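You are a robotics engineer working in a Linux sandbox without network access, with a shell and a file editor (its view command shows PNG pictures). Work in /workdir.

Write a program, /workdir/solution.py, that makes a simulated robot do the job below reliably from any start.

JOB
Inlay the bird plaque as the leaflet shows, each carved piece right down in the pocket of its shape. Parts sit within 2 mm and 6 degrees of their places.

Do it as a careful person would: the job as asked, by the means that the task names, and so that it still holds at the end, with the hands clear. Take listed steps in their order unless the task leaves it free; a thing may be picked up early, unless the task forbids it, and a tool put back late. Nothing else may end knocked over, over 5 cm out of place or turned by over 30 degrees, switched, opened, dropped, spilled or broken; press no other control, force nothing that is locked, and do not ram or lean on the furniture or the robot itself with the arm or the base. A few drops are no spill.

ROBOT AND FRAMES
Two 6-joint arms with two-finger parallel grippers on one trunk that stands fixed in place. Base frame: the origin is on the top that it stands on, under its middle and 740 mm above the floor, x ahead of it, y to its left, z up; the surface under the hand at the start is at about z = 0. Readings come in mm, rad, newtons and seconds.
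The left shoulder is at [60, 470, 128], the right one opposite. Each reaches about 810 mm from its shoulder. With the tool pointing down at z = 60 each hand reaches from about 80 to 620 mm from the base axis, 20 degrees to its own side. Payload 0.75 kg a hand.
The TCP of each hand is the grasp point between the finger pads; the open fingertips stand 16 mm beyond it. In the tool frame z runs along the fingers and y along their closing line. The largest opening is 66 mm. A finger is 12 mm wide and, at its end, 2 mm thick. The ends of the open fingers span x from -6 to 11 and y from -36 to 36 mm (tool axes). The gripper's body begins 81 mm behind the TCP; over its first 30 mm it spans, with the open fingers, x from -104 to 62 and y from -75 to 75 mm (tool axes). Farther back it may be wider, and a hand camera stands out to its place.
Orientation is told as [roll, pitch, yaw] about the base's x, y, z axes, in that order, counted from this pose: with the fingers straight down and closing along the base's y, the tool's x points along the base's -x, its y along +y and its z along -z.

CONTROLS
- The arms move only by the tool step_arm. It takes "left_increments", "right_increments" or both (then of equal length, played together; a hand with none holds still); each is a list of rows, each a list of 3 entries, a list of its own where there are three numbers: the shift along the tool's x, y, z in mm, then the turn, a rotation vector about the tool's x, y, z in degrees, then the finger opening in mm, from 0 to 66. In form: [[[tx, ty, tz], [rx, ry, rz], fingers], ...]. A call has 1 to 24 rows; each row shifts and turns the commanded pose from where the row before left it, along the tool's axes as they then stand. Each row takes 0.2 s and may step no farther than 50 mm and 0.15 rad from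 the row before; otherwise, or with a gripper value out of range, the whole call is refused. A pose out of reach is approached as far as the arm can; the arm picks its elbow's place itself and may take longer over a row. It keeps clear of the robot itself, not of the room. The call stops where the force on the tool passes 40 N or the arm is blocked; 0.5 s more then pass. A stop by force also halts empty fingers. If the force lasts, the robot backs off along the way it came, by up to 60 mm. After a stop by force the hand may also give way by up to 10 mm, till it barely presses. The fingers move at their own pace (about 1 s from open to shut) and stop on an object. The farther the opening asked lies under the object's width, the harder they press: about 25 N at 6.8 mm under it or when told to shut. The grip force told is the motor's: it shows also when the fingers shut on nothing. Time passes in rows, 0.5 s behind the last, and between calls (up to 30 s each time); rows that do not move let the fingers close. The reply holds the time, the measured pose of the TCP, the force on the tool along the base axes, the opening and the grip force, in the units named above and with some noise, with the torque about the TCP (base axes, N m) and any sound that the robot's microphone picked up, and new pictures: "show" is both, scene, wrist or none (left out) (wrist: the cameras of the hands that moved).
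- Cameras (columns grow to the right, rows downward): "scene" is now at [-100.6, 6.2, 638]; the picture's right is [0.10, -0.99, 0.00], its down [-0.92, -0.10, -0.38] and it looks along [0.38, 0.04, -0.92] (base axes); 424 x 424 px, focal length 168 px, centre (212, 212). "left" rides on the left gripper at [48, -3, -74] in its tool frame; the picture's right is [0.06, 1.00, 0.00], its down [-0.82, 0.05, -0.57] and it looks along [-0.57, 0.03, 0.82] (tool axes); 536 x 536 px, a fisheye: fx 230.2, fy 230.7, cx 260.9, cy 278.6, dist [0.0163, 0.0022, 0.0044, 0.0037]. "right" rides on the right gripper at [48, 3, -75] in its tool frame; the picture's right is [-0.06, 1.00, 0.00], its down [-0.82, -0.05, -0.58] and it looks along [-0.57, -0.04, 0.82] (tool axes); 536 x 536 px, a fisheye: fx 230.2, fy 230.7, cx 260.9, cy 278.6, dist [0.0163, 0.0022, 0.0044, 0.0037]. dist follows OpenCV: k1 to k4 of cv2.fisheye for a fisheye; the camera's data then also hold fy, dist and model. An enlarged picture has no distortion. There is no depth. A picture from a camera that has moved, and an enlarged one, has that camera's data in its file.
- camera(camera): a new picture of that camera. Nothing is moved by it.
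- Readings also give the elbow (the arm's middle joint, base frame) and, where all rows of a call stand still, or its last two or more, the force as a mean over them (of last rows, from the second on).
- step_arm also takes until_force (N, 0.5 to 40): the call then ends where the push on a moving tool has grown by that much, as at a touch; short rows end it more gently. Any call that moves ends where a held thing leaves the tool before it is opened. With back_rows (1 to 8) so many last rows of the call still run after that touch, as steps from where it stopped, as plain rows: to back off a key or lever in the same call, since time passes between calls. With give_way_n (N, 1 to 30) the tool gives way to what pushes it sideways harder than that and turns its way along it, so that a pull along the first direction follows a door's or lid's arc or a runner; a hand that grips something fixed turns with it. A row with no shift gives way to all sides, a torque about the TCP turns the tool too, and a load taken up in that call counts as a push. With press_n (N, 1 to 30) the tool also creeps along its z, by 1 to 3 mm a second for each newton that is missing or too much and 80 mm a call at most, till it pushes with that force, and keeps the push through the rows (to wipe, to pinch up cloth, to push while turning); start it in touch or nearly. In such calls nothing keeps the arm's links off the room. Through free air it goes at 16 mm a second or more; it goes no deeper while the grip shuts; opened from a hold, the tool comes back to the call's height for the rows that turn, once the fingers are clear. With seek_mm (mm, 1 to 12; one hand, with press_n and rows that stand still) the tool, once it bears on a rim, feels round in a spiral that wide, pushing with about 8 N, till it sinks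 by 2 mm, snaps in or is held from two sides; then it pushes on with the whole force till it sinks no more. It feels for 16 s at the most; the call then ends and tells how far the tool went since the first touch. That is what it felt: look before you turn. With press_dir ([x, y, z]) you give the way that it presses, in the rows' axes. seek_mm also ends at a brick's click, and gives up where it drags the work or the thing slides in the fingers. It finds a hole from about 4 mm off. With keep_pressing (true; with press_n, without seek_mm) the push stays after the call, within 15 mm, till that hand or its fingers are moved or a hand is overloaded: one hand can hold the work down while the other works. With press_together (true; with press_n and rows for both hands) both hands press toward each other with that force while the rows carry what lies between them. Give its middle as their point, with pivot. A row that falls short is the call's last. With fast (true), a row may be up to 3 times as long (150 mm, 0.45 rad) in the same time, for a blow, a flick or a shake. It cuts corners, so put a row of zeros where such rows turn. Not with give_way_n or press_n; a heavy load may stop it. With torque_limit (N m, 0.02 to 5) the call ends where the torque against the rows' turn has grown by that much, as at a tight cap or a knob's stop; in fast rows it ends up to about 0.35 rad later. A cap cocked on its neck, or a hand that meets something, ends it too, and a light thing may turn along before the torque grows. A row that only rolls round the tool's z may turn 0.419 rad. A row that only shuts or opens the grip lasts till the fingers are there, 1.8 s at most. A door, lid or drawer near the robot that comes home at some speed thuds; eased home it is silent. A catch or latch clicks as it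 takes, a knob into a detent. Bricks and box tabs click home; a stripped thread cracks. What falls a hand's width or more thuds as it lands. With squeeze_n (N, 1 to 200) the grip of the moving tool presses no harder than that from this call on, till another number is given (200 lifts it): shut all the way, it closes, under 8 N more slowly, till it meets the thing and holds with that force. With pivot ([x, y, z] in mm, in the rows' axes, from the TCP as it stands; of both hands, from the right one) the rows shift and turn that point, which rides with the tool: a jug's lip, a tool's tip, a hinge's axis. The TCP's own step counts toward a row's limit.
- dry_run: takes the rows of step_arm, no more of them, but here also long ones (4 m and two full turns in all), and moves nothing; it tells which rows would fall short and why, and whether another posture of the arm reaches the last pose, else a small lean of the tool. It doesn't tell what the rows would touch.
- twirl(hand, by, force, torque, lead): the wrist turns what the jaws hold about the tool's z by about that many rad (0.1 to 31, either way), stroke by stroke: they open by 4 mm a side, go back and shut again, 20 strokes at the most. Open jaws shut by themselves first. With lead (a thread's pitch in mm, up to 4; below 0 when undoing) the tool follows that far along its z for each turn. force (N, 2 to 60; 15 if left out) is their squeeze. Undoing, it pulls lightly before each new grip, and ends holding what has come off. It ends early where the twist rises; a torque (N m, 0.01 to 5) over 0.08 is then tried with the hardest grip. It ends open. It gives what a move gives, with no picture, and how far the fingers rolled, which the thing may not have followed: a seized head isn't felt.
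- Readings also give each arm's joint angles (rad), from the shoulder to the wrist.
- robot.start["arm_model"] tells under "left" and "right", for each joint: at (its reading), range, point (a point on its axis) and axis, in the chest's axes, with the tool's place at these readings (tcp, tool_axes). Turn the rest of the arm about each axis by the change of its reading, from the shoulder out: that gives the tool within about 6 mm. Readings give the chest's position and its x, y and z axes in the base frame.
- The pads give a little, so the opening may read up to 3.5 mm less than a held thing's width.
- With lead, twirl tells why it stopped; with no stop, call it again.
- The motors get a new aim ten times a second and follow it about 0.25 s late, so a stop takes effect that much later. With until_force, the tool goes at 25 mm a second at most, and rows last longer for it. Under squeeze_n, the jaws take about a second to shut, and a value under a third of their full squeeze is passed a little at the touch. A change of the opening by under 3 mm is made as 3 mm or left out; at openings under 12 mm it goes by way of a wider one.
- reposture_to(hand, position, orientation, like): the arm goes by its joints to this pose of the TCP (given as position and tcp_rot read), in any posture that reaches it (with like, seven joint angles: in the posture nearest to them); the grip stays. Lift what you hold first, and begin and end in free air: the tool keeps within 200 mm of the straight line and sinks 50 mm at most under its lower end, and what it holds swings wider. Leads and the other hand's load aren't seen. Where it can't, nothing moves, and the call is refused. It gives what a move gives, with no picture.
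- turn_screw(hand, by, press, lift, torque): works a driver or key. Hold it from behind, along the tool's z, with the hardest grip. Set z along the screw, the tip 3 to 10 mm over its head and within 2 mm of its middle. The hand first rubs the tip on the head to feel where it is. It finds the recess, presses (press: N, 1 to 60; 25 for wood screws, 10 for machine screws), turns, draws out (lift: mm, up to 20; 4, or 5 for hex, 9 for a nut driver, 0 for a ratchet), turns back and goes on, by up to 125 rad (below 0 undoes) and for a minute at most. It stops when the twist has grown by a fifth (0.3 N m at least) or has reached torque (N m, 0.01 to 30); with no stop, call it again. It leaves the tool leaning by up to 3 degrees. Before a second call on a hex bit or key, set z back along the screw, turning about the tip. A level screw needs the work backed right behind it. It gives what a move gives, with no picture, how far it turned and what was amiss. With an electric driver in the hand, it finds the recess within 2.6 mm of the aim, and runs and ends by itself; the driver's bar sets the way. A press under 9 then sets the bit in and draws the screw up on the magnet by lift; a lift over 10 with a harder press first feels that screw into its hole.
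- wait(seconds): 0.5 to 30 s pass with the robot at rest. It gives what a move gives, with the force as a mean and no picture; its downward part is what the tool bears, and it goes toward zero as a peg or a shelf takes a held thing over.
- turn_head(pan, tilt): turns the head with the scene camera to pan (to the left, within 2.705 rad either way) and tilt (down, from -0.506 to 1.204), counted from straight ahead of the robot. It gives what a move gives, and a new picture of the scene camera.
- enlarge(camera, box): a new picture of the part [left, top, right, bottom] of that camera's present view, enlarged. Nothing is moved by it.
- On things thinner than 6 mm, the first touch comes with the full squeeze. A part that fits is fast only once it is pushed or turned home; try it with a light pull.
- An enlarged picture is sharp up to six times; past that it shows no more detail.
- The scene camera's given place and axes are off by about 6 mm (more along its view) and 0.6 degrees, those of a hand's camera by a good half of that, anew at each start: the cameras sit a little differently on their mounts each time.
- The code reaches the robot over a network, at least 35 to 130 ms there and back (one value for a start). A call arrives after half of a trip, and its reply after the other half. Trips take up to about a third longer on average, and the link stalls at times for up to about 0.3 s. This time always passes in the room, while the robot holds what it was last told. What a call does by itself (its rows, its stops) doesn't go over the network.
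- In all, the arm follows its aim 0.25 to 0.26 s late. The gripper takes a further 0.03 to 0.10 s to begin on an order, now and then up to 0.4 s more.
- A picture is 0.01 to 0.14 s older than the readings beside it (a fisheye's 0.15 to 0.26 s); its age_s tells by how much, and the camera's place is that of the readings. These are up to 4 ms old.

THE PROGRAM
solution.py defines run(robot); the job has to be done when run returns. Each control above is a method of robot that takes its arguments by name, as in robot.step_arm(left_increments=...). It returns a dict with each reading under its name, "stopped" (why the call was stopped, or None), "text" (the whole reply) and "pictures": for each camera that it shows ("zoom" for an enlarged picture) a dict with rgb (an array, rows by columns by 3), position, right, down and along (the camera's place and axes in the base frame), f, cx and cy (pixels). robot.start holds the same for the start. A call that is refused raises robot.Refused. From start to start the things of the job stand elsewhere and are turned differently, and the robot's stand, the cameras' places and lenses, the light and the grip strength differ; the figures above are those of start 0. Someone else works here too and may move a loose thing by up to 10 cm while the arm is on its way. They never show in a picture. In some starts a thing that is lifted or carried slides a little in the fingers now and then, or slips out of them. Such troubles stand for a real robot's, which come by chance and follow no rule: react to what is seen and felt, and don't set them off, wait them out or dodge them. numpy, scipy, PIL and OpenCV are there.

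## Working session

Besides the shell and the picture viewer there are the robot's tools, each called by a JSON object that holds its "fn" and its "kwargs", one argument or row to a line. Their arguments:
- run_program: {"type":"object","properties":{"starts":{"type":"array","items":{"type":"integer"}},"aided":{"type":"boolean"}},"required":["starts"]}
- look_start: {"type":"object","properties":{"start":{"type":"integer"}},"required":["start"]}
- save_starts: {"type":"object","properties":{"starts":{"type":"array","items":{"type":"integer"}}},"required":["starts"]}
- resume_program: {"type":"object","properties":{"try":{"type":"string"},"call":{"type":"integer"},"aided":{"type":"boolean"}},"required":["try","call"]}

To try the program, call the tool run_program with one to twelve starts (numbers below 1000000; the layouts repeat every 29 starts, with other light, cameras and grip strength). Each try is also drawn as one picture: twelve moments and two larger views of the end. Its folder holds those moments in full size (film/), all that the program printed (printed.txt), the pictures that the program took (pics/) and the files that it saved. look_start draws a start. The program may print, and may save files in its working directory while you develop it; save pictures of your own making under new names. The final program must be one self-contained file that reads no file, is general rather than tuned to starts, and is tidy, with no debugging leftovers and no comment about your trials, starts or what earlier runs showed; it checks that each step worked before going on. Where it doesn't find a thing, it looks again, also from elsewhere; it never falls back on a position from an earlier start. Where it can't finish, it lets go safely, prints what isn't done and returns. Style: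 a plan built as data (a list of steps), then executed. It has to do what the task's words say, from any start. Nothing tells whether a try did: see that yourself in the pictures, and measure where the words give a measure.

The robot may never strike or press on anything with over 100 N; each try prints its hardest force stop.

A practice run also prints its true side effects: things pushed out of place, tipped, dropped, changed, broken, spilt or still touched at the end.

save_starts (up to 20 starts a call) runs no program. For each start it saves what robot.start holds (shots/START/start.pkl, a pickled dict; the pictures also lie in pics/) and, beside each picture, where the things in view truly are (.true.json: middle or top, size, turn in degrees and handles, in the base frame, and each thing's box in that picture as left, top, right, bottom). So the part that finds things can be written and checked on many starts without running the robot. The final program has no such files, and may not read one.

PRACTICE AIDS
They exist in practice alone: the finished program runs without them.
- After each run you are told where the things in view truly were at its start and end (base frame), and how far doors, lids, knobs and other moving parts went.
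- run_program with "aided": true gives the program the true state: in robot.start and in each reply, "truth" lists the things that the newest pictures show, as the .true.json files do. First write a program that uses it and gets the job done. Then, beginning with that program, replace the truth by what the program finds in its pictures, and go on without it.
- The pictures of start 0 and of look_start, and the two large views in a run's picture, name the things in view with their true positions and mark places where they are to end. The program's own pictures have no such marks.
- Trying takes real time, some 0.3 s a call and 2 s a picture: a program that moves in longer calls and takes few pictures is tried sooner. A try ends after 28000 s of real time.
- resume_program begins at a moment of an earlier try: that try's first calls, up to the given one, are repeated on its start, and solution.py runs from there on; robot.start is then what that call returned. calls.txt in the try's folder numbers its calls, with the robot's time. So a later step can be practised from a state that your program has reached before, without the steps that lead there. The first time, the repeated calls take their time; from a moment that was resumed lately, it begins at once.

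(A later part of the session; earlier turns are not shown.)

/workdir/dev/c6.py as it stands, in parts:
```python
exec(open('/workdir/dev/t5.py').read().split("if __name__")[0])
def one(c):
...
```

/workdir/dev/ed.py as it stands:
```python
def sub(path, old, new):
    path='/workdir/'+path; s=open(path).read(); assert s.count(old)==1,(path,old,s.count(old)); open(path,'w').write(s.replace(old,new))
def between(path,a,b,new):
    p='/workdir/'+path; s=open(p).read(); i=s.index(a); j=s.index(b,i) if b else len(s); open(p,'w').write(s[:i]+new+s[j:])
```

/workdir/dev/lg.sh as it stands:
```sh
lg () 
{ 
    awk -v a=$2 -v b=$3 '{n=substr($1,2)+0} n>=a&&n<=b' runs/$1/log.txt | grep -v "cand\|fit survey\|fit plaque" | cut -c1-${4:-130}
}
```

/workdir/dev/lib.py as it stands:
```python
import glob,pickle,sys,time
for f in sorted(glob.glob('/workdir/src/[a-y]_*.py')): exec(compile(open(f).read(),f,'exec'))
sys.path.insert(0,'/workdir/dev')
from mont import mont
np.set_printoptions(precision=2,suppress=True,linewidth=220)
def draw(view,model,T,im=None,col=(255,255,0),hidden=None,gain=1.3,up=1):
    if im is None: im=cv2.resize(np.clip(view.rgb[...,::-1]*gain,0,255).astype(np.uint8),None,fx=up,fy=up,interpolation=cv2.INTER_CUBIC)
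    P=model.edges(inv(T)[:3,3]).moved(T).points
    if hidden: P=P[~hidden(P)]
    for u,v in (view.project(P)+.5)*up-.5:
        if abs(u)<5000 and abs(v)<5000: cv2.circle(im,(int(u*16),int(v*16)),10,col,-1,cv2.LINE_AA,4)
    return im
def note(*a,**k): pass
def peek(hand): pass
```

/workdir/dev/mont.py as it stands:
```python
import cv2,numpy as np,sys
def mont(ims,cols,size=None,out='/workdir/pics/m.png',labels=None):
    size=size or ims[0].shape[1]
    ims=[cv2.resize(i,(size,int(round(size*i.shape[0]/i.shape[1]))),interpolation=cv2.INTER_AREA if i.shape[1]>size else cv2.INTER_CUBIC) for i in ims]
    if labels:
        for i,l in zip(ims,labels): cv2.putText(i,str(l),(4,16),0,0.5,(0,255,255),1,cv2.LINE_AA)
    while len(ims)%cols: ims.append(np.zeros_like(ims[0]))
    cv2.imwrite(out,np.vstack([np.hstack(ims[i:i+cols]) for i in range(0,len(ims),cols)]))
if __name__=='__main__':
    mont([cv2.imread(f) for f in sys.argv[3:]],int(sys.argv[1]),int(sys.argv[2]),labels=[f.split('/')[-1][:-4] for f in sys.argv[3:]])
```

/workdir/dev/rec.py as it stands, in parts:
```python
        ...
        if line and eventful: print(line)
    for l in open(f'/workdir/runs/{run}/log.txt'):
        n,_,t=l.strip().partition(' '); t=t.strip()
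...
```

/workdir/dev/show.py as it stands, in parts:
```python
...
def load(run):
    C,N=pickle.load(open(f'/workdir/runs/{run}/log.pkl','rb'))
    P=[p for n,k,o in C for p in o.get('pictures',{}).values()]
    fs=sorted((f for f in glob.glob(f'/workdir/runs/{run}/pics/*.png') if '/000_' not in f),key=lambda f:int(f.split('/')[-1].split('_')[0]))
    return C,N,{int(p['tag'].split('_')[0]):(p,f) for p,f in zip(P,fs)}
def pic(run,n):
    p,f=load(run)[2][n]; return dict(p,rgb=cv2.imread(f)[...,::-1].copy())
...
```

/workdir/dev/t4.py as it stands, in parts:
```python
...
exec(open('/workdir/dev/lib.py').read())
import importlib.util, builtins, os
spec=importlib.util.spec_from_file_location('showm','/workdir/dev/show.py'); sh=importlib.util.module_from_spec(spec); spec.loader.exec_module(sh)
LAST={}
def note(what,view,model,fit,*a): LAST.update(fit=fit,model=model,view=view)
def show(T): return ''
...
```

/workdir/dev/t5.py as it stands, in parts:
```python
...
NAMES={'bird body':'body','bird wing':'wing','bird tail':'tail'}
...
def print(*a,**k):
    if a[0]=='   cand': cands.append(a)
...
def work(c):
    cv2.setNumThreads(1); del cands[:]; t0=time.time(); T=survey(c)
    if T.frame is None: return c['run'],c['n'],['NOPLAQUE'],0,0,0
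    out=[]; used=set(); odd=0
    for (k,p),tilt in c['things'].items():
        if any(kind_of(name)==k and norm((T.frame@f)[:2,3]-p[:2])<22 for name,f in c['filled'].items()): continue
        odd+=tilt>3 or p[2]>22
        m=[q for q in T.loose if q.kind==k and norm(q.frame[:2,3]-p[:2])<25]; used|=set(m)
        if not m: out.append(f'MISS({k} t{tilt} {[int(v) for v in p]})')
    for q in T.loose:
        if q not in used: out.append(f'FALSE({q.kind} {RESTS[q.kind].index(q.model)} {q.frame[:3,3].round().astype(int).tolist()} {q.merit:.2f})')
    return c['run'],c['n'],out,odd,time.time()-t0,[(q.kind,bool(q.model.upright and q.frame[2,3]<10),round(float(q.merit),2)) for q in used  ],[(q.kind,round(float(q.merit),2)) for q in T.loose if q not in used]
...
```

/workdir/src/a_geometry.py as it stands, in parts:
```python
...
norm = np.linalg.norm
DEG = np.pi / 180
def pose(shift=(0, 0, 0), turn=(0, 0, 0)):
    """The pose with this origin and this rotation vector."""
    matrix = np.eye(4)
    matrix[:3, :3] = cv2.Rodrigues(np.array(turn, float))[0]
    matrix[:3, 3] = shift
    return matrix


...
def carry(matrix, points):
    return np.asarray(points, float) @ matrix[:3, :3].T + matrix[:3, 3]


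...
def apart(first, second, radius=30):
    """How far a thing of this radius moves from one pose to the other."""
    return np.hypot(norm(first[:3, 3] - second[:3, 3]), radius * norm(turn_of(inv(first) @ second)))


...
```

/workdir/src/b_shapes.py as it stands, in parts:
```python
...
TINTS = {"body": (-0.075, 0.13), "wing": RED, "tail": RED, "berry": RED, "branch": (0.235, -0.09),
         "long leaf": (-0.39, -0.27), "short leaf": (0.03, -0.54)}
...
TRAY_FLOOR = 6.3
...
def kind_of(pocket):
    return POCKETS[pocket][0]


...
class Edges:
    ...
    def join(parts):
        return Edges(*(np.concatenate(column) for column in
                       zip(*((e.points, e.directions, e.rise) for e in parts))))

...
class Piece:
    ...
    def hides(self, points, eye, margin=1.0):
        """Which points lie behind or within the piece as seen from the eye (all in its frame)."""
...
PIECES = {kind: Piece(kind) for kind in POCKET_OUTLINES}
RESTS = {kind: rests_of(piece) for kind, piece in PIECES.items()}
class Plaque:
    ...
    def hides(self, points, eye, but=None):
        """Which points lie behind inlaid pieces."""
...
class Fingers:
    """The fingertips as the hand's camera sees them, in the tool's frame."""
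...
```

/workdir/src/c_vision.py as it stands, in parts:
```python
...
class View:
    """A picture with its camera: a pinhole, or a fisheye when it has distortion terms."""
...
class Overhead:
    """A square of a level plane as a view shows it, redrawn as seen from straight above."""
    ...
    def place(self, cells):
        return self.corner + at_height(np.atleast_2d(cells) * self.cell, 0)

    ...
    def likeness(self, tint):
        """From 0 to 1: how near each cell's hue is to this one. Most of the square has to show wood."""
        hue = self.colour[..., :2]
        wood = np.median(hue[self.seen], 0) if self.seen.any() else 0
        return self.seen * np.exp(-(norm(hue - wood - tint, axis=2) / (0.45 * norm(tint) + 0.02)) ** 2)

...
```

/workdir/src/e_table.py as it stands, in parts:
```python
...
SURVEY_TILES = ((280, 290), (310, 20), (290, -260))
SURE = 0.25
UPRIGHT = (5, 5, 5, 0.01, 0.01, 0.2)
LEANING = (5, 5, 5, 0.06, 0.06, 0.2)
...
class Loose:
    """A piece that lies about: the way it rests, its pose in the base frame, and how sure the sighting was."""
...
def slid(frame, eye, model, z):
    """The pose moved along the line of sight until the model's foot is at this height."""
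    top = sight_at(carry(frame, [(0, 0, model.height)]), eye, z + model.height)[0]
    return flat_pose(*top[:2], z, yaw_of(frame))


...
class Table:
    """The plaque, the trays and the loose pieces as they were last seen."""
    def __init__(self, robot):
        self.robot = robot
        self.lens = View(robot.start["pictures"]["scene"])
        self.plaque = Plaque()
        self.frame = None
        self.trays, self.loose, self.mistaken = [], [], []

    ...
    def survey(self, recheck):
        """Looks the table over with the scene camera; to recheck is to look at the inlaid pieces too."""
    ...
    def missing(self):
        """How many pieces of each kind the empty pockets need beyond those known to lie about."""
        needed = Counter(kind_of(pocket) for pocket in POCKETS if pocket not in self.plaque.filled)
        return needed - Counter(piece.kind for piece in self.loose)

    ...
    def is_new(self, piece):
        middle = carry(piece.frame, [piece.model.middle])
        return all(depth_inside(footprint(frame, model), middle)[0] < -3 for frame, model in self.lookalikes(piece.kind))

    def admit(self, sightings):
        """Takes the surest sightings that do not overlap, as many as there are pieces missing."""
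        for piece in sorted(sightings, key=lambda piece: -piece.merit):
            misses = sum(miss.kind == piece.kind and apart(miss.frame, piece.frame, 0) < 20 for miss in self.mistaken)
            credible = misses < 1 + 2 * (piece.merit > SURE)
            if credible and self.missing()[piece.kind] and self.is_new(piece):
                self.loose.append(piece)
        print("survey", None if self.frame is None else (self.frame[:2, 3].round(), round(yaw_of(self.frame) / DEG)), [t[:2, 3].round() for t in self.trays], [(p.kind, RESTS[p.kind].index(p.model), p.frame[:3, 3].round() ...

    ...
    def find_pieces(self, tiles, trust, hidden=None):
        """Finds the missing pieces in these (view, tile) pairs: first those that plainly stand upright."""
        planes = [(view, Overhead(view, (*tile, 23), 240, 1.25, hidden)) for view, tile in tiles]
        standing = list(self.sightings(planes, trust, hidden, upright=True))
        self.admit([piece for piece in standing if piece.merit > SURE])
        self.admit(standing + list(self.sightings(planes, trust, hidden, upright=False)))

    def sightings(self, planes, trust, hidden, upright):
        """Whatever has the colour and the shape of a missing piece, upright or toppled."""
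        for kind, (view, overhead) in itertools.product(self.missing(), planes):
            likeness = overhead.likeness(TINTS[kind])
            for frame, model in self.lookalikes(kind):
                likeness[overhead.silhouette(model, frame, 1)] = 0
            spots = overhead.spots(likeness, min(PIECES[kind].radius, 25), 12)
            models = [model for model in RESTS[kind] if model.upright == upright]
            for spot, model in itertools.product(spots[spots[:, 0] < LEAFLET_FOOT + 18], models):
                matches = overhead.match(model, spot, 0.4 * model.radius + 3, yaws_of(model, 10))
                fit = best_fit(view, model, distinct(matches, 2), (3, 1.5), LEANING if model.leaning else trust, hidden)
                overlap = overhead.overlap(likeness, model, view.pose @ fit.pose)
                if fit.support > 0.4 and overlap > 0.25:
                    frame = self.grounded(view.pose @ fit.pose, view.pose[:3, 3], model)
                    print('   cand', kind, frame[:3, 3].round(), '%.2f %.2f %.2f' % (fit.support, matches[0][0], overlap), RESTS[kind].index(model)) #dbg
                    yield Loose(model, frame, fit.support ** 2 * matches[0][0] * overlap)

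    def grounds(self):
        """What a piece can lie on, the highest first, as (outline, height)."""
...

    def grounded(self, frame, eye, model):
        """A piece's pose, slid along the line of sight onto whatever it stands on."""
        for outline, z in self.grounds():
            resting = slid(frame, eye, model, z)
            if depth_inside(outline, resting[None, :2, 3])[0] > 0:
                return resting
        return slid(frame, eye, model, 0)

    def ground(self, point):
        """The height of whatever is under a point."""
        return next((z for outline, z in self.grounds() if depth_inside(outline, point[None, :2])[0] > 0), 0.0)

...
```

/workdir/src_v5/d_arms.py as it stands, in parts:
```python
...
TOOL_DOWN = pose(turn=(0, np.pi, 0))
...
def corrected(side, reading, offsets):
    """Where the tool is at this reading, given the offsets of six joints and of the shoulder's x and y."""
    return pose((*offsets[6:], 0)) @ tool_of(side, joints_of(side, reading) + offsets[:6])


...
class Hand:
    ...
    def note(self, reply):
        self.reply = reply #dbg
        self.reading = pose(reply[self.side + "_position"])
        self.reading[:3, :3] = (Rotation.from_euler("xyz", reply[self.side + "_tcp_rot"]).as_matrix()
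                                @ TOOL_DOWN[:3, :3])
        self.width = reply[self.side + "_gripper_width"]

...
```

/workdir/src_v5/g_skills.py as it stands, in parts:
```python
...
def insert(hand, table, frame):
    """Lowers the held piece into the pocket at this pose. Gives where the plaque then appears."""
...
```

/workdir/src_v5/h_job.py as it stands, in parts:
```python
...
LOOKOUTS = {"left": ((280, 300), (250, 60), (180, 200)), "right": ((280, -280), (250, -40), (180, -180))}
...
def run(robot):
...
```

```bash
cd /workdir && python3 - <<'EOF'
import sys; sys.path.insert(0,'dev')
from ed import sub,between
between('src/e_table.py',"    def admit(","        print(\"survey\"",
'''    def misses(self, kind, frame):
        """How often a hand has gone for such a piece at this place in vain."""
        return sum(miss.kind == kind and apart(miss.frame, frame, 0) < 15 for miss in self.mistaken)

    def admit(self, sightings):
        """Takes the surest sightings that do not overlap, as many as there are pieces missing."""
        for piece in sorted(sightings, key=lambda piece: -piece.merit):
            if self.misses(piece.kind, piece.frame) < 3 and self.missing()[piece.kind] and self.is_new(piece):
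                self.loose.append(piece)
''')
sub('src/e_table.py',"yield Loose(model, frame, fit.support ** 2 * matches[0][0] * overlap)",
"yield Loose(model, frame, fit.support ** 2 * matches[0][0] * overlap / (1 + self.misses(kind, frame)))")
between('src/e_table.py',"    def grounded(","    def ground(",
'''    def grounded(self, frame, eye, model):
        """A piece's pose, slid along the line of sight onto the highest ground where it may yet be found."""
        places = [slid(frame, eye, model, z) for _, z in self.grounds() + [(None, 0.0)]]
        return min(places, key=lambda place: (round(abs(self.ground(place[:3, 3]) - place[2, 3])),
                                              self.misses(model.kind, place)))

''')
EOF
python3 - <<'EOF'
import pickle,numpy as np
R=pickle.load(open('/workdir/dev/R5.pkl','rb'))
for flag in (True,False):
  for k in ("body","wing","tail","branch","long leaf","short leaf","berry"):
    a=[m for r in R for kk,f,m in r[5] if kk==k and f==flag]
    if a: print(flag,k,len(a),np.percentile(a,[0,10,50,100]).round(2))
print([x for r in R for x in r[6]])
EOF
source dev/lg.sh; grep -n "=====" runs/027_start4/log.txt | head -8;  awk '/===== branch/{f=1} /===== left long/{if(f)exit} f' runs/027_start4/log.txt | grep "grip [lr]\|rests\|TRUTH\|tumble\|relay\|Looking" | cut -c1-150 | head -120
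```

```text
True body 11 [0.23 0.24 0.29 0.33]
True wing 15 [0.44 0.47 0.53 0.59]
True tail 20 [0.43 0.43 0.44 0.51]
True branch 24 [0.29 0.3  0.38 0.52]
True long leaf 102 [0.32 0.39 0.47 0.57]
True short leaf 135 [0.27 0.42 0.46 0.54]
True berry 115 [0.31 0.39 0.46 0.55]
False body 4 [0.11 0.13 0.18 0.21]
False wing 41 [0.22 0.24 0.36 0.52]
False tail 4 [0.29 0.3  0.32 0.43]
False branch 3 [0.26 0.28 0.34 0.35]
False long leaf 12 [0.17 0.18 0.42 0.5 ]
False short leaf 7 [0.29 0.29 0.39 0.49]
False berry 9 [0.15 0.18 0.25 0.41]
[('berry', 0.24), ('short leaf', 0.12), ('short leaf', 0.13), ('short leaf', 0.13)]
1:#0 ===== left
35:#19 ===== right
45:#33 ===== body
198:#117 ===== wing
1068:#498 ===== tail
1175:#594 ===== branch
1560:#1123 ===== left long leaf
1592:#1167 ===== upper long leaf
#594  grip left -0.8 0 width 15 at [274. 340.   6.] branch 0
#598   rests 0 -> 0 [0.84, 0.68, 0, 0, 0, 0, 0, 0] tilt 0
#598   TRUTH [(13, 0, [281.0, 351.0, 15.0])] 
#613 Looking again: DROPPED branch.
#618  grip left 8.2 0 width 23 at [313.  31.  24.] branch 5
#620   rests 5 -> 2 [0.67, 0, 0.71, 0, 0.8, 0.73, 0, 0.73] tilt 5
#620   TRUTH [(9, 62, [322.0, 32.0, 29.0])] 
#620  grip left 8.2 0 width 17 at [313.  32.  44.] branch 2
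#622   rests 2 -> 2 [0.73, 0, 0.8, 0.81, 0, 0.74, 0, 0] tilt 15
#622   TRUTH [(9, 62, [322.0, 32.0, 29.0])] 
#630   tumble cost 0.5
#630  tumble [360. 300.  17.]
#642  grip left -1.0 0 width 15 at [362. 286.   6.] branch 0
#645   rests 0 -> 3 [0.62, 0.58, 0.84, 0.88, 0.58, 0.55, 0.61, 0.44] tilt 5
#645   TRUTH [(21, 90, [367.0, 306.0, 13.0])] 
#645  grip left 8.0 0 width 17 at [360. 303.   6.] branch 3
#648   rests 3 -> 3 [0.59, 0.5, 0.88, 0.95, 0.58, 0.61, 0.68, 0.64] tilt 4
#648   TRUTH [(7, 90, [367.0, 306.0, 13.0])] 
#660   tumble cost 1.6
#660  tumble [300. 330.  14.]
#671  grip left -1.0 0 width 15 at [314. 329.   6.] branch 0
#674   rests 0 -> 3 [0.68, 0.51, 0.94, 0.97, 0.68, 0.72, 0.65, 0.6] tilt 3
#674   TRUTH [(4, 90, [314.0, 333.0, 13.0])] 
#674  grip left 8.2 0 width 17 at [306. 331.   6.] branch 3
#677   rests 3 -> 3 [0.63, 0.55, 0.88, 0.91, 0.63, 0.51, 0.58, 0.6] tilt 5
#677   TRUTH [(8, 90, [314.0, 333.0, 13.0])] 
#688   tumble cost 60
#688  relay [160.   0.   0.]
#703  grip left 24.1 0 width 17 at [160.   0.   0.] branch 3
#705   rests 3 -> 3 [0.59, 0.59, 0.85, 0.87, 0.6, 0.66, 0.61, 0.52] tilt 2
#705   TRUTH [(8, 90, [168.0, 1.0, 7.0])] 
#705  grip left 24.1 0 width 17 at [159.   0.   0.] branch 3
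#707   rests 3 -> 3 [0.6, 0.56, 0.8, 0.95, 0.56, 0.68, 0.57, 0.54] tilt 3
#707   TRUTH [(9, 90, [168.0, 1.0, 7.0])] 
#718   tumble cost 3.2
#718  tumble [360. 270.  14.]
#730  grip left -1.4 0 width 15 at [360. 256.   6.] branch 0
#732   rests 0 -> 1 [0.52, 0.96, 0, 0, 0, 0, 0, 0] tilt 2
#732   TRUTH [(12, 180, [371.0, 261.0, 15.0])] 
#732  grip left 23.9 0 width 15 at [361. 258.   7.] branch 1
#734   rests 1 -> 1 [0.55, 0.97, 0, 0, 0, 0, 0, 0] tilt 2
#734   TRUTH [(10, 180, [371.0, 261.0, 15.0])] 
#745   tumble cost 1.9
#745  tumble [300. 300.  13.]
#756  grip left 24.1 0 width 17 at [315. 300.   6.] branch 2
#758   rests 2 -> 2 [0.61, 0.67, 0.89, 0.9, 0.6, 0.6, 0.61, 0.56] tilt 7
#758   TRUTH [(6, 90, [321.0, 300.0, 13.0])] 
#768   tumble cost 60
#768  relay [160.   0.   0.]
#780  grip left 72.1 0 width 17 at [160.   0.   0.] branch 2
#782   rests 2 -> 3 [0.63, 0.51, 0.8, 0.9, 0.5, 0.68, 0.64, 0.53] tilt 1
#782   TRUTH [(11, 90, [171.0, -1.0, 7.0])] 
#782  grip left 72.1 0 width 17 at [162.  -2.  -0.] branch 3
#784   rests 3 -> 3 [0.62, 0.56, 0.79, 0.93, 0.58, 0.62, 0.61, 0.56] tilt 3
#784   TRUTH [(9, 90, [171.0, -1.0, 7.0])] 
#795   tumble cost 3.0
#795  tumble [360. 270.  14.]
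#808  grip left -1.4 0 width 15 at [360. 256.   6.] branch 0
#810   rests 0 -> 1 [0.74, 0.92, 0, 0, 0, 0, 0, 0] tilt 2
#810   TRUTH [(8, 180, [368.0, 258.0, 15.0])] 
#810  grip left 72.4 0 width 15 at [358. 255.   8.] branch 1
#813   rests 1 -> 1 [0.62, 0.96, 0, 0, 0, 0, 0, 0] tilt 2
#813   TRUTH [(10, 180, [368.0, 258.0, 15.0])] 
#821   tumble cost 1.9
#821  tumble [300. 300.  12.]
#832  grip left 72.1 0 width 17 at [315. 300.   6.] branch 3
#834   rests 3 -> 3 [0.6, 0.65, 0.9, 0.9, 0.62, 0.6, 0.56, 0.55] tilt 3
#834   TRUTH [(5, 90, [318.0, 304.0, 14.0])] 
#834  grip left 72.1 0 width 17 at [312. 303.   6.] branch 3
#836   rests 3 -> 3 [0.63, 0.65, 0.9, 0.91, 0.61, 0.7, 0.61, 0.63] tilt 3
#836   TRUTH [(6, 90, [318.0, 304.0, 14.0])] 
#844   tumble cost 0.5
#844  tumble [360. 300.  14.]
#856  grip left -1.4 0 width 15 at [361. 286.   6.] branch 0
#858   rests 0 -> 1 [0.64, 0.87, 0, 0, 0, 0, 0, 0] tilt 2
#858   TRUTH [(7, 180, [367.0, 289.0, 15.0])] 
#858  grip left 72.7 10 width 15 at [361. 287.   6.] branch 1
#860   rests 1 -> 1 [0.62, 0.86, 0, 0, 0, 0, 0, 0] tilt 1
#860   TRUTH [(6, 180, [367.0, 289.0, 15.0])] 
#869   tumble cost 1.6
#869  tumble [300. 330.  15.]
#880  grip left 72.2 0 width 17 at [315. 328.   6.] branch 3
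#882   rests 3 -> 1 [0.5, 0.95, 0, 0, 0, 0, 0, 0] tilt 1
#882   TRUTH [(14, 180, [302.0, 334.0, 15.0])] 
#882  grip left 72.7 10 width 15 at [295. 330.   5.] branch 1
#884   rests 1 -> 1 [0.65, 0.98, 0, 0, 0, 0, 0, 0] tilt 2
#884   TRUTH [(8, 180, [302.0, 334.0, 15.0])] 
#897   tumble cost 1.6
#897  tumble [300. 300.  13.]
#910  grip left 72.1 0 width 17 at [315. 301.   6.] branch 3
#912   rests 3 -> 2 [0.61, 0.54, 0.94, 0.91, 0.61, 0.66, 0.57, 0.57] tilt 0
#912   TRUTH [(5, 90, [320.0, 303.0, 14.0])] 
#912  grip left 72.1 0 width 17 at [313. 304.   6.] branch 2
#914   rests 2 -> 2 [0.6, 0.43, 0.84, 0.87, 0.66, 0.62, 0.4, 0.6] tilt 6
#914   TRUTH [(7, 90, [320.0, 303.0, 14.0])] 
#925   tumble cost 1.6
#925  tumble [300. 330.  14.]
#937  grip left -1.2 0 width 15 at [314. 329.   6.] branch 0
#939   rests 0 -> 3 [0.65, 0.65, 0.89, 0.95, 0.62, 0.62, 0.58, 0.53] tilt 1
#939   TRUTH [(15, 90, [299.0, 332.0, 14.0])] 
#939  grip left 72.3 0 width 17 at [293. 328.   6.] branch 3
#941   rests 3 -> 3 [0.6, 0.65, 0.87, 0.88, 0.54, 0.57, 0.57, 0.55] tilt 5
#941   TRUTH [(7, 90, [299.0, 332.0, 14.0])] 
#953   tumble cost 1.7
#953  tumble [300. 330.  17.]
#965  grip left -1.1 0 width 15 at [314. 329.   6.] branch 0
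#968   rests 0 -> 3 [0.61, 0.59, 0.83, 0.87, 0.68, 0.67, 0.56, 0.6] tilt 1
#968   TRUTH [(10, 90, [305.0, 334.0, 14.0])] 
#968  grip left 72.2 0 width 17 at [298. 330.   6.] branch 3
#971   rests 3 -> 3 [0.65, 0.62, 0.87, 0.89, 0.6, 0.61, 0.6, 0.66] tilt 7
#971   TRUTH [(8, 90, [305.0, 334.0, 14.0])] 
#980   tumble cost 1.7
#980  tumble [300. 330.  15.]
#991  grip left -1.0 0 width 15 at [314. 329.   6.] branch 0
#994   rests 0 -> 3 [0.69, 0, 0.89, 0.93, 0, 0, 0, 0] tilt 9
#994   TRUTH [(16, 90, [298.0, 332.0, 14.0])] 
#994  grip left 72.3 0 width 17 at [292. 332.   6.] branch 3
#997   rests 3 -> 3 [0.67, 0.69, 0.88, 0.89, 0.66, 0.61, 0.62, 0.6] tilt 1
#997   TRUTH [(6, 90, [298.0, 332.0, 14.0])] 
#1007   tumble cost 0.5
```

```bash
cd /workdir && ls runs/025_start89/pics | head -8; cat runs/025_start89/pics/$(ls runs/025_start89/pics | grep json | sed -n 5p); echo; head -8 runs/025_start89/calls.txt | cut -c1-200; cat dev/t1.py | head -40; ls runs/016_start35 runs/016_start35/pics | head -20
```

```text
000_left.json
000_left.png
000_right.json
000_right.png
000_scene.json
000_scene.png
006_zoom.json
006_zoom.png
{"position": [-84.6, 9.2, 653.5], "right": [0.1205, -0.9927, 0.0], "down": [-0.8083, -0.0981, -0.5805], "along": [0.5762, 0.07, -0.8143], "f": 646.2, "cx": 185.0, "cy": 173.5, "age_s": 0.041}
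1 1.0 s step_arm
2 3.4 s step_arm
3 4.4 s step_arm
4 6.8 s step_arm
5 6.9 s enlarge
6 7.0 s enlarge
7 7.1 s enlarge
8 12.9 s step_arm
"""fits of all rests in recorded hand views -> /tmp/t1.pkl"""
exec(open('/workdir/dev/lib.py').read())
from show import load,pic
def covers(h): return lambda P: Fingers(h['width']).hides(carry(h['camera'],P),h['camera'][:3,3])
def yaws(model,step): return [0.0] if model.round else np.arange(0,360,step)*DEG
def locate(view,model,guess,hidden):
    top=guess[:3,3]+(0,0,model.height)
    matches=Overhead(view,top,model.radius+50,0.8,hidden).match(model,top,34,yaws(model,7.5),SCALES)
    fit=best_fit(view,model,distinct(matches,3),(3,1.5,0.8,0.5),(5,0.06),hidden)
    return fit,matches[0][0]
def cases():
    out=[]
    for s in range(4):
        run=f'020_start{s}'; last=None
        for N in load(run)[1]:
            if N['what'].startswith('view'):
                k=(N['what'],tuple(N['where'])); c=c+1 if k==last else 0; last=k
                w=N['where']; g={15:6.3,16:6.3,18:6.3,19:6.3,13:6.3,27:6.3,33:24,34:24,31:24}.get(int(w[2]),0)
                out.append(dict(run=run,n=int(N['tag'][:3]),kind=N['what'][5:],tilt=N['truth']['tilt'],cam=N['cam'],hand=N['hand'],guess=pose((w[0],w[1],g)),c=c,where=w))
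    return out
def view_of(c):
    v=View(pic(c['run'],c['n'])); v.pose=c['cam']; return v
def work(c):
    cv2.setNumThreads(1); v=view_of(c); t=time.time()
    c['fits']=[locate(v,m,c['guess'],covers(c['hand'])) for m in RESTS[c['kind']]]; c['t']=time.time()-t; c['f']=v.focal[0]; return c
if __name__=='__main__':
    import multiprocessing as mp
    R=mp.Pool(2).map(work,[c for c in cases() if c['c']<2],1); pickle.dump(R,open('/tmp/t1.pkl','wb'))
    for a,b in itertools.groupby(R,lambda c:(c['run'],tuple(c['where']))):
        b=list(b); print(a[0][-1],b[0]['n'],'%-10s %3d'%(b[0]['kind'],b[0]['tilt']),' | '.join(' '.join('%2.0f'%(99*f.support) for f,_ in c['fits']).ljust(17) for c in b))
    print(np.mean([c['t'] for c in R]))
runs/016_start35:
calls.txt
film
film.png
log.pkl
log.txt
pics
printed.txt
solution.py

runs/016_start35/pics:
000_left.json
000_left.png
000_right.json
000_right.png
000_scene.json
000_scene.png
007_zoom.json
007_zoom.png
009_zoom.json
```

```bash
cd /workdir && sed -i 's/^SURE = 0.25/SURE = 0.2/' src/e_table.py && cat > dev/t6.py <<'EOF'
"""first survey of every recorded run"""
exec(open('/workdir/dev/lib.py').read())
import builtins, json, os
def print(*a,**k): pass
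def load(f): return dict(json.load(open(f)),rgb=cv2.imread(f[:-5]+'.png')[...,::-1].copy())
def work(run):
    cv2.setNumThreads(1); t0=time.time()
    fs=sorted(glob.glob(run+'/pics/*_zoom.json'),key=lambda f:int(f.split('/')[-1].split('_')[0]))
    fs=[f for f in fs[:30] if json.load(open(f))['position'][2]>550][:3]
    class Rb:
        start={'pictures':{'scene':load(run+'/pics/000_scene.json')}}; it=iter(fs)
        def enlarge(self,**k): return {'pictures':{'zoom':load(next(self.it))}}
    T=Table(Rb()); T.survey(False)
    odd=[(p.kind,RESTS[p.kind].index(p.model),p.frame[:3,3].round().tolist(),round(float(p.merit),2)) for p in T.loose if not p.model.upright or abs(p.frame[2,3]-TRAY_FLOOR)>.1]
    return run[14:],dict(T.missing()),odd,{k:min([float(p.merit) for p in T.loose if p.kind==k]+[9]) for k in PIECES},time.time()-t0
if __name__=='__main__':
    import multiprocessing as mp
    R=mp.Pool(2).map(work,sorted(r for r in glob.glob('/workdir/runs/0*_start*') if r[14:17]>='015'),2)
    builtins.print(len(R),'runs, time %.1f'%np.mean([r[4] for r in R]))
    for r in R:
        if r[1] or r[2]: builtins.print(*r[:3])
    for k in PIECES: builtins.print(k,np.percentile([r[3][k] for r in R],[0,10,50,100]))
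EOF
time python3 dev/t6.py
```

```text
Traceback (most recent call last):
  File "/workdir/dev/t6.py", line 19, in <module>
    builtins.print(len(R),'runs, time %.1f'%np.mean([r[4] for r in R]))
                                                     ~^^^
TypeError: 'NoneType' object is not subscriptable

real	2m3.482s
user	4m1.786s
sys	0m1.179s
```

```bash
cd /workdir && cat > dev/t7.py <<'EOF'
"""lookouts from the hands replayed, against truth"""
exec(open('/workdir/dev/t5.py').read().split("if __name__")[0])
def looks():
    out=[]
    for run in ('027_start1','027_start7','027_start10','027_start13','027_start16','027_start4'):
        C,NN,_=sh.load(run); seen=set()
        for i,(name,kw,o) in enumerate(C):
            if name=='camera' and abs(o[kw['camera']+'_position'][2]-190)<25 and i>40:
                side=kw['camera']; P=[N for N in NN if int(N['tag'].split('_')[0])<i]
                S=[N for N in P if N['what']=='survey'][-1]; H=[N['hand'] for N in P if N.get('hand') and N['hand']['side']==side][-1]
                tile=min(LOOKOUTS[side],key=lambda t:norm(np.array(t)-o[side+'_position'][:2])); key=(side,tile,len(S['filled']))
                if key in seen: continue
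                seen.add(key)
                offs=[l for l in open(f'/workdir/runs/{run}/log.txt') if f' offsets {side}' in l][-1].replace('[',' ').replace(']',' ').split()[3:11]
                offs=np.array(offs,float)*np.array([DEG]*6+[1,1])
                reading=pose(o[side+'_position']); reading[:3,:3]=Rotation.from_euler('xyz',o[side+'_tcp_rot']).as_matrix()@TOOL_DOWN[:3,:3]
                out.append(dict(run=run,n=i+1,sn=int(S['tag'].split('_')[0]),filled=S['filled'],cam=corrected(side,reading,offs)@H['camera'],camera=H['camera'],tile=(tile[0]+20,tile[1]),truth=o['truth']))
    return out
def one(c):
    cv2.setNumThreads(1); T=survey(dict(run=c['run'],n=c['sn'],filled=c['filled'])); T.loose=[]; t0=time.time()
    v=View(sh.pic(c['run'],c['n'])); v.pose=c['cam']
    T.find_pieces([(v,c['tile'])],LEANING,lambda P: Fingers(66).hides(carry(c['camera'],P),c['camera'][:3,3]))
    out=[];used=set()
    for t in c['truth']:
        k=NAMES.get(t['name'],t['name']); p=np.array(t['centre'])
        if k not in PIECES or any(kind_of(name)==k and norm((T.frame@f)[:2,3]-p[:2])<22 for name,f in c['filled'].items()): continue
        m=[q for q in T.loose if q.kind==k and norm(q.frame[:2,3]-p[:2])<28]; used|=set(m)
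        if norm(p[:2]-c['tile'])<170: out.append(f"{k[:2]}{m[0].merit:.2f}" if m else f"MISS({k} t{t['tilt']} {p.astype(int).tolist()})")
    out+=[f'FALSE({q.kind} {RESTS[q.kind].index(q.model)} {q.frame[:3,3].round().astype(int).tolist()} {q.merit:.2f})' for q in T.loose if q not in used]
    return f"{c['run']} {c['n']} {c['tile']} {time.time()-t0:.0f}s "+' '.join(out)
if __name__=='__main__':
    import multiprocessing as mp
    for l in mp.Pool(2).map(one,looks(),2): builtins.print(l)
EOF
time python3 dev/t7.py
```

```text
Traceback (most recent call last):
  File "/workdir/dev/t7.py", line 33, in <module>
    for l in mp.Pool(2).map(one,looks(),2): builtins.print(l)
                                ~~~~~^^
  File "/workdir/dev/t7.py", line 8, in looks
    if name=='camera' and abs(o[kw['camera']+'_position'][2]-190)<25 and i>40:
                              ~^^^^^^^^^^^^^^^^^^^^^^^^^^
KeyError: 'left_position'

real	0m1.069s
user	0m1.186s
sys	0m0.083s
```

```bash
cd /workdir && python3 - <<'EOF'
import sys; sys.path.insert(0,'dev')
from ed import sub
sub('dev/t6.py',"    class Rb:","    if len(fs)<3: return None\n    class Rb:")
sub('dev/t6.py',"    builtins.print(len(R),","    R=[r for r in R if r]\n    builtins.print(len(R),")
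sub('dev/t7.py',"            if name=='camera' and","            if name=='camera': o=dict(C[i-1][2],**o)\n            if name=='camera' and kw['camera']+'_position' in o and")
EOF
time python3 dev/t6.py; time python3 dev/t7.py
```

```text
73 runs, time 3.4
015_start30 {} [('berry', 0, [85.0, 254.0, 0.0], 0.52)]
015_start32 {} [('berry', 0, [136.0, 278.0, 0.0], 0.58)]
015_start33 {} [('berry', 0, [134.0, 303.0, 0.0], 0.52)]
015_start38 {} [('berry', 0, [198.0, 268.0, 0.0], 0.44)]
016_start35 {} [('berry', 0, [206.0, 341.0, 0.0], 0.54)]
016_start40 {} [('berry', 0, [154.0, 269.0, 0.0], 0.5)]
016_start43 {} [('body', 7, [201.0, 373.0, 0.0], 0.08)]
016_start44 {} [('berry', 0, [149.0, 260.0, 0.0], 0.52)]
016_start47 {} [('berry', 0, [169.0, 264.0, 0.0], 0.52)]
016_start49 {} [('berry', 0, [133.0, 265.0, 0.0], 0.54)]
017_start3 {} [('berry', 0, [117.0, 276.0, 0.0], 0.52)]
018_start3 {} [('berry', 0, [117.0, 276.0, 0.0], 0.52)]
019_start20 {} [('berry', 0, [152.0, 265.0, 0.0], 0.51)]
019_start26 {} [('berry', 0, [165.0, 298.0, 0.0], 0.57)]
020_start0 {} [('berry', 0, [118.0, 289.0, 0.0], 0.55)]
020_start1 {} [('berry', 0, [78.0, 244.0, 0.0], 0.53)]
020_start2 {} [('berry', 0, [162.0, 347.0, 0.0], 0.49)]
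020_start3 {} [('berry', 0, [117.0, 276.0, 0.0], 0.52)]
022_start11 {} [('berry', 0, [168.0, 265.0, 0.0], 0.53)]
022_start2 {} [('berry', 0, [162.0, 347.0, 0.0], 0.49)]
022_start4 {} [('berry', 0, [135.0, 294.0, 0.0], 0.46)]
022_start6 {} [('berry', 0, [188.0, 322.0, 0.0], 0.53)]
023_start58 {} [('berry', 0, [125.0, 284.0, 0.0], 0.57)]
023_start59 {} [('berry', 0, [87.0, 251.0, 0.0], 0.53)]
023_start60 {} [('berry', 0, [154.0, 342.0, 0.0], 0.51)]
023_start61 {} [('berry', 0, [132.0, 272.0, 0.0], 0.5)]
023_start62 {} [('berry', 0, [141.0, 289.0, 0.0], 0.52)]
023_start64 {} [('berry', 0, [185.0, 327.0, 0.0], 0.48)]
023_start67 {} [('berry', 0, [198.0, 271.0, 0.0], 0.52)]
024_start11 {} [('berry', 0, [168.0, 265.0, 0.0], 0.52)]
024_start2 {} [('berry', 0, [162.0, 347.0, 0.0], 0.49)]
024_start9 {} [('berry', 0, [187.0, 273.0, 0.0], 0.5)]
025_start102 {} [('berry', 0, [144.0, 263.0, 0.0], 0.54)]
025_start105 {} [('berry', 0, [169.0, 266.0, 0.0], 0.54)]
025_start116 {} [('berry', 0, [119.0, 293.0, 0.0], 0.55)]
025_start89 {} [('berry', 0, [152.0, 338.0, 0.0], 0.47)]
025_start93 {} [('berry', 0, [194.0, 344.0, 0.0], 0.49)]
026_start89 {} [('berry', 0, [152.0, 338.0, 0.0], 0.47)]
027_start1 {} [('berry', 0, [78.0, 244.0, 0.0], 0.53)]
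027_start16 {} [('berry', 0, [145.0, 259.0, 0.0], 0.5)]
027_start4 {} [('berry', 0, [135.0, 294.0, 0.0], 0.45)]
body [0.08 0.24 0.29 0.36]
wing [0.44 0.51 0.54 0.59]
tail [0.43 0.44 0.47 0.51]
branch [0.29 0.36 0.44 0.51]
long leaf [0.4  0.43 0.47 0.51]
short leaf [0.29 0.4  0.43 0.47]
berry [0.29 0.4  0.48 0.52]
027_start1 62 (300, 300) 1s wi0.53 ta0.44 br0.39 be0.44 FALSE(body 2 [501, 179, 0] 0.03)
027_start1 64 (270, 60) 6s bo0.11 be0.42 FALSE(branch 5 [420, 87, 24] 0.05)
027_start1 66 (200, 200) 4s ta0.37 be0.41 be0.41 FALSE(body 5 [191, 282, 0] 0.05) FALSE(branch 5 [397, 111, 24] 0.04)
027_start1 70 (300, -280) 3s lo0.37 lo0.49 lo0.48 sh0.51 sh0.44 sh0.45
027_start1 72 (270, -40) 7s bo0.07 sh0.30 FALSE(branch 0 [452, -54, 24] 0.04)
027_start1 513 (300, 300) 0s be0.45
027_start1 515 (270, 60) 1s be0.46 FALSE(long leaf 7 [461, -29, 24] 0.11)
027_start1 682 (300, 300) 0s be0.43
027_start1 684 (270, 60) 0s be0.45
027_start1 711 (200, 200) 0s be0.46 be0.44
027_start1 715 (300, -280) 3s FALSE(short leaf 6 [250, -523, 0] 0.14)
027_start1 815 (300, 300) 0s 
027_start1 817 (270, 60) 0s FALSE(berry 2 [405, -38, 36] 0.24)
027_start1 819 (200, 200) 0s FALSE(berry 0 [46, 277, 0] 0.45)
027_start1 924 (300, 300) 0s 
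027_start1 935 (270, 60) 0s 
027_start1 937 (200, 200) 0s 
027_start1 941 (300, -280) 0s 
027_start1 960 (270, -40) 0s be0.35
027_start1 983 (200, -180) 0s FALSE(berry 2 [400, -53, 35] 0.11)
027_start1 1407 (300, -280) 0s 
027_start1 1409 (270, -40) 1s be0.35 FALSE(long leaf 8 [458, -39, 24] 0.13)
027_start1 1411 (200, -180) 0s 
027_start1 1484 (270, -40) 1s be0.27 FALSE(long leaf 0 [460, -39, 24] 0.11)
027_start1 1486 (200, -180) 0s be0.24
027_start7 174 (300, 300) 1s ta0.42 br0.37 be0.32 be0.37
027_start7 176 (270, 60) 5s wi0.24 be0.43 FALSE(branch 3 [399, 77, 24] 0.05)
027_start7 178 (200, 200) 2s ta0.35 be0.36 be0.43 FALSE(branch 5 [336, 118, 24] 0.07)
027_start7 279 (300, -280) 2s lo0.17 lo0.40 lo0.44 sh0.50 sh0.45 sh0.45 FALSE(branch 5 [339, -52, 6] 0.06)
027_start7 281 (270, -40) 6s MISS(wing t90 [393, 14, 35]) sh0.17 FALSE(tail 5 [393, 7, 24] 0.23) FALSE(branch 2 [449, -39, 24] 0.10) FALSE(wing 6 [363, 3, 24] 0.08)
027_start7 332 (200, -180) 2s sh0.29 sh0.28 FALSE(branch 0 [414, -60, 6] 0.05)
027_start7 675 (300, 300) 0s be0.35 be0.36
027_start7 677 (270, 60) 2s wi0.19 be0.46 FALSE(long leaf 9 [471, 3, 24] 0.23)
027_start7 688 (200, 200) 0s be0.36 be0.41
027_start7 692 (300, -280) 0s sh0.47 sh0.45 sh0.48
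027_start7 694 (270, -40) 4s wi0.14 sh0.15
027_start7 696 (200, -180) 0s sh0.33 sh0.30
027_start7 1597 (300, 300) 1s 
027_start7 1599 (270, 60) 2s wi0.20 be0.23 FALSE(long leaf 9 [472, 3, 24] 0.20)
027_start7 1666 (300, 300) 0s 
027_start7 1668 (270, 60) 1s wi0.20 FALSE(long leaf 9 [471, 4, 24] 0.20)
027_start7 1694 (200, 200) 0s 
027_start7 1698 (300, -280) 0s 
027_start7 1752 (270, -40) 2s wi0.10
027_start7 1754 (200, -180) 0s 
027_start10 102 (300, 300) 1s ta0.41 br0.32 be0.43 be0.43
027_start10 104 (270, 60) 3s wi0.17 be0.41 FALSE(branch 4 [400, -11, 24] 0.04)
027_start10 106 (200, 200) 2s ta0.41 be0.51 be0.46 FALSE(branch 7 [336, 123, 24] 0.04)
027_start10 143 (300, -280) 1s lo0.22 lo0.46 lo0.51 sh0.51 sh0.38 sh0.45
027_start10 145 (270, -40) 3s wi0.28 sh0.40
027_start10 147 (200, -180) 3s sh0.47 sh0.48 FALSE(branch 1 [324, -80, 24] 0.04)
027_start10 1214 (300, 300) 0s 
027_start10 1216 (270, 60) 1s wi0.20
027_start10 1218 (200, 200) 0s 
027_start10 1222 (300, -280) 0s 
027_start13 55 (300, 300) 2s wi0.52 ta0.46 br0.31 be0.47 be0.43
027_start13 57 (270, 60) 7s bo0.17 be0.40 FALSE(branch 4 [388, 6, 24] 0.05) FALSE(wing 0 [323, 244, 6] 0.04)
027_start13 116 (300, 300) 1s ta0.52 br0.34 be0.51 be0.42
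027_start13 118 (270, 60) 4s wi0.12 be0.37 FALSE(branch 7 [377, 4, 38] 0.04)
027_start13 120 (200, 200) 2s ta0.39 be0.30 be0.46 FALSE(branch 4 [407, 111, 24] 0.04)
027_start13 149 (300, -280) 2s lo0.15 lo0.50 lo0.49 sh0.46 sh0.45 sh0.49
027_start13 179 (270, -40) 3s MISS(wing t65 [355, 19, 48]) sh0.38 FALSE(tail 11 [344, 8, 38] 0.18) FALSE(wing 2 [330, 3, 38] 0.10) FALSE(branch 0 [430, -7, 24] 0.06) FALSE(berry 0 [343, 30, 38] 0.04)
027_start13 181 (200, -180) 2s sh0.48 sh0.48 FALSE(branch 5 [238, 24, 24] 0.05)
027_start13 1109 (300, 300) 0s be0.47 be0.41
027_start13 1111 (270, 60) 2s wi0.12 be0.37 FALSE(short leaf 0 [450, -27, 24] 0.13)
027_start13 1273 (300, 300) 0s 
027_start13 1275 (270, 60) 1s wi0.13
027_start13 1277 (200, 200) 0s 
027_start13 1294 (300, -280) 0s 
027_start16 95 (300, 300) 1s ta0.52 br0.40 be0.47 be0.47
027_start16 97 (270, 60) 3s wi0.23 be0.45 FALSE(branch 5 [422, -29, 24] 0.05)
027_start16 99 (200, 200) 2s ta0.43 be0.49 be0.50 FALSE(branch 4 [410, 82, 24] 0.05)
027_start16 216 (300, -280) 2s lo0.09 lo0.48 lo0.51 sh0.48 sh0.46 sh0.48
027_start16 218 (270, -40) 2s wi0.24 sh0.38 FALSE(branch 4 [426, -46, 24] 0.05)
027_start16 220 (200, -180) 2s sh0.46 sh0.50 FALSE(branch 4 [235, 24, 24] 0.08)
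027_start16 1222 (300, 300) 0s 
027_start16 1224 (270, 60) 1s wi0.22
027_start16 1226 (200, 200) 0s 
027_start16 1230 (300, -280) 0s 
027_start16 1258 (270, -40) 1s wi0.19
027_start16 1260 (200, -180) 0s 
027_start4 59 (300, 300) 2s wi0.51 ta0.49 br0.36 be0.40 be0.45
027_start4 68 (270, 60) 7s MISS(body t11 [376, -1, 32]) be0.40 FALSE(wing 0 [123, 321, 0] 0.05) FALSE(branch 4 [436, 57, 24] 0.05) FALSE(body 6 [486, 135, 0] 0.03)
027_start4 70 (200, 200) 3s ta0.39 be0.49 be0.41 FALSE(body 5 [127, 366, 0] 0.08)
027_start4 74 (300, -280) 3s lo0.33 lo0.42 lo0.49 sh0.47 sh0.51 sh0.38
027_start4 76 (270, -40) 8s bo0.08 sh0.33 FALSE(branch 5 [426, -84, 24] 0.07)
027_start4 78 (200, -180) 4s sh0.43 sh0.21 FALSE(body 7 [181, -176, 0] 0.03)
027_start4 141 (300, 300) 1s ta0.47 br0.36 be0.40 be0.43
027_start4 143 (270, 60) 3s wi0.21 be0.39 FALSE(branch 4 [434, 33, 24] 0.04)
027_start4 168 (200, 200) 2s ta0.40 be0.52 be0.45
027_start4 370 (300, -280) 2s lo0.31 lo0.42 lo0.44 sh0.45 sh0.42 sh0.40
027_start4 372 (270, -40) 4s MISS(wing t65 [372, -4, 46]) sh0.32 FALSE(tail 2 [357, -2, 38] 0.19) FALSE(wing 2 [335, -12, 38] 0.15) FALSE(berry 1 [378, -2, 38] 0.08) FALSE(branch 4 [425, -86, 24] 0.06)
027_start4 374 (200, -180) 3s sh0.45 sh0.20 FALSE(branch 4 [412, -70, 24] 0.02)
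027_start4 1760 (300, 300) 0s 
027_start4 1762 (270, 60) 0s wi0.22
027_start4 1764 (200, 200) 0s 
027_start4 1768 (300, -280) 0s 
027_start4 1798 (270, -40) 1s wi0.18
027_start4 1800 (200, -180) 0s 
real	2m5.765s
user	4m7.759s
sys	0m1.196s

real	5m41.945s
user	11m11.758s
sys	0m1.981s
```

```bash
cd /workdir && cat > /tmp/lk.py <<'EOF'
exec(open('/workdir/dev/t6.py').read().split("if __name__")[0])
ims=[];labs=[]
for run,k,n in (('016_start43',0,None),('027_start1',1,52),('027_start4',1,53),('027_start13',1,52),('023_start58',0,None),('025_start108',0,None)):
    fs=sorted(glob.glob('/workdir/runs/'+run+'/pics/*_zoom.json'),key=lambda f:int(f.split('/')[-1].split('_')[0]))
    f=[f for f in fs[:30] if json.load(open(f))['position'][2]>550][k] if n is None else [f for f in fs if int(f.split('/')[-1].split('_')[0])==n][0]
    v=View(load(f)); o=Overhead(v,(*SURVEY_TILES[k],23),240,1.25)
    rgb=np.exp(np.dstack([o.colour[...,1]+o.colour[...,2],o.colour[...,2],o.colour[...,0]+o.colour[...,2]]))-5
    L=o.likeness(TINTS['body'])
    rot=lambda a:np.ascontiguousarray(a.swapaxes(0,1)[::-1,::-1])
    ims+= [rot(np.clip(rgb,0,255).astype(np.uint8)),rot(cv2.cvtColor((L*255).astype(np.uint8),cv2.COLOR_GRAY2BGR))]; labs+=[run,'']
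mont(ims,4,330,labels=labs)
EOF
python3 /tmp/lk.py
```

```text
Traceback (most recent call last):
  File "/tmp/lk.py", line 5, in <module>
    f=[f for f in fs[:30] if json.load(open(f))['position'][2]>550][k] if n is None else [f for f in fs if int(f.split('/')[-1].split('_')[0])==n][0]
                                                                                         ~~~~~~~~~~~~~~~~~~~~~~~~~~~~~~~~~~~~~~~~~~~~~~~~~~~~~~~~~^^^
IndexError: list index out of range
```

View /workdir/pics/m.png

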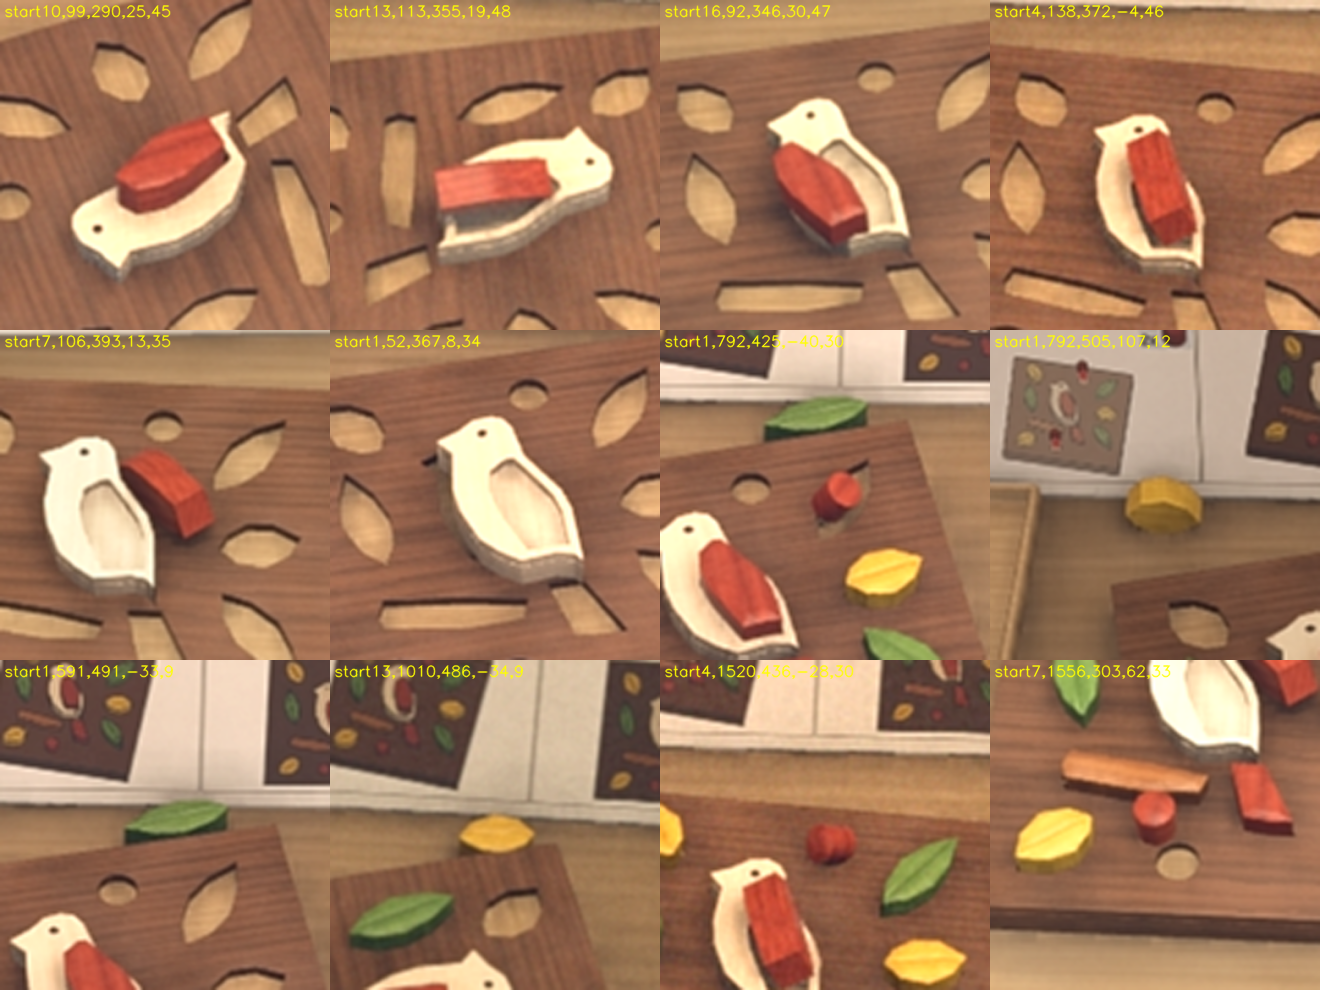

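```bash
cd /workdir && python3 - <<'EOF'
s=open('/tmp/lk.py').read()
s=s.replace("if n is None else [f for f in fs if int(f.split('/')[-1].split('_')[0])==n][0]","if n is None else sh.load(run)[2][n][1][:-4]+'.json'")
s=s.replace("ims=[]","import importlib.util\nspec=importlib.util.spec_from_file_location('showm','/workdir/dev/show.py'); sh=importlib.util.module_from_spec(spec); spec.loader.exec_module(sh)\nims=[]",1)
open('/tmp/lk.py','w').write(s)
EOF
python3 /tmp/lk.py && cp pics/m.png pics/body_likeness.png
```

```text
(no output)
```

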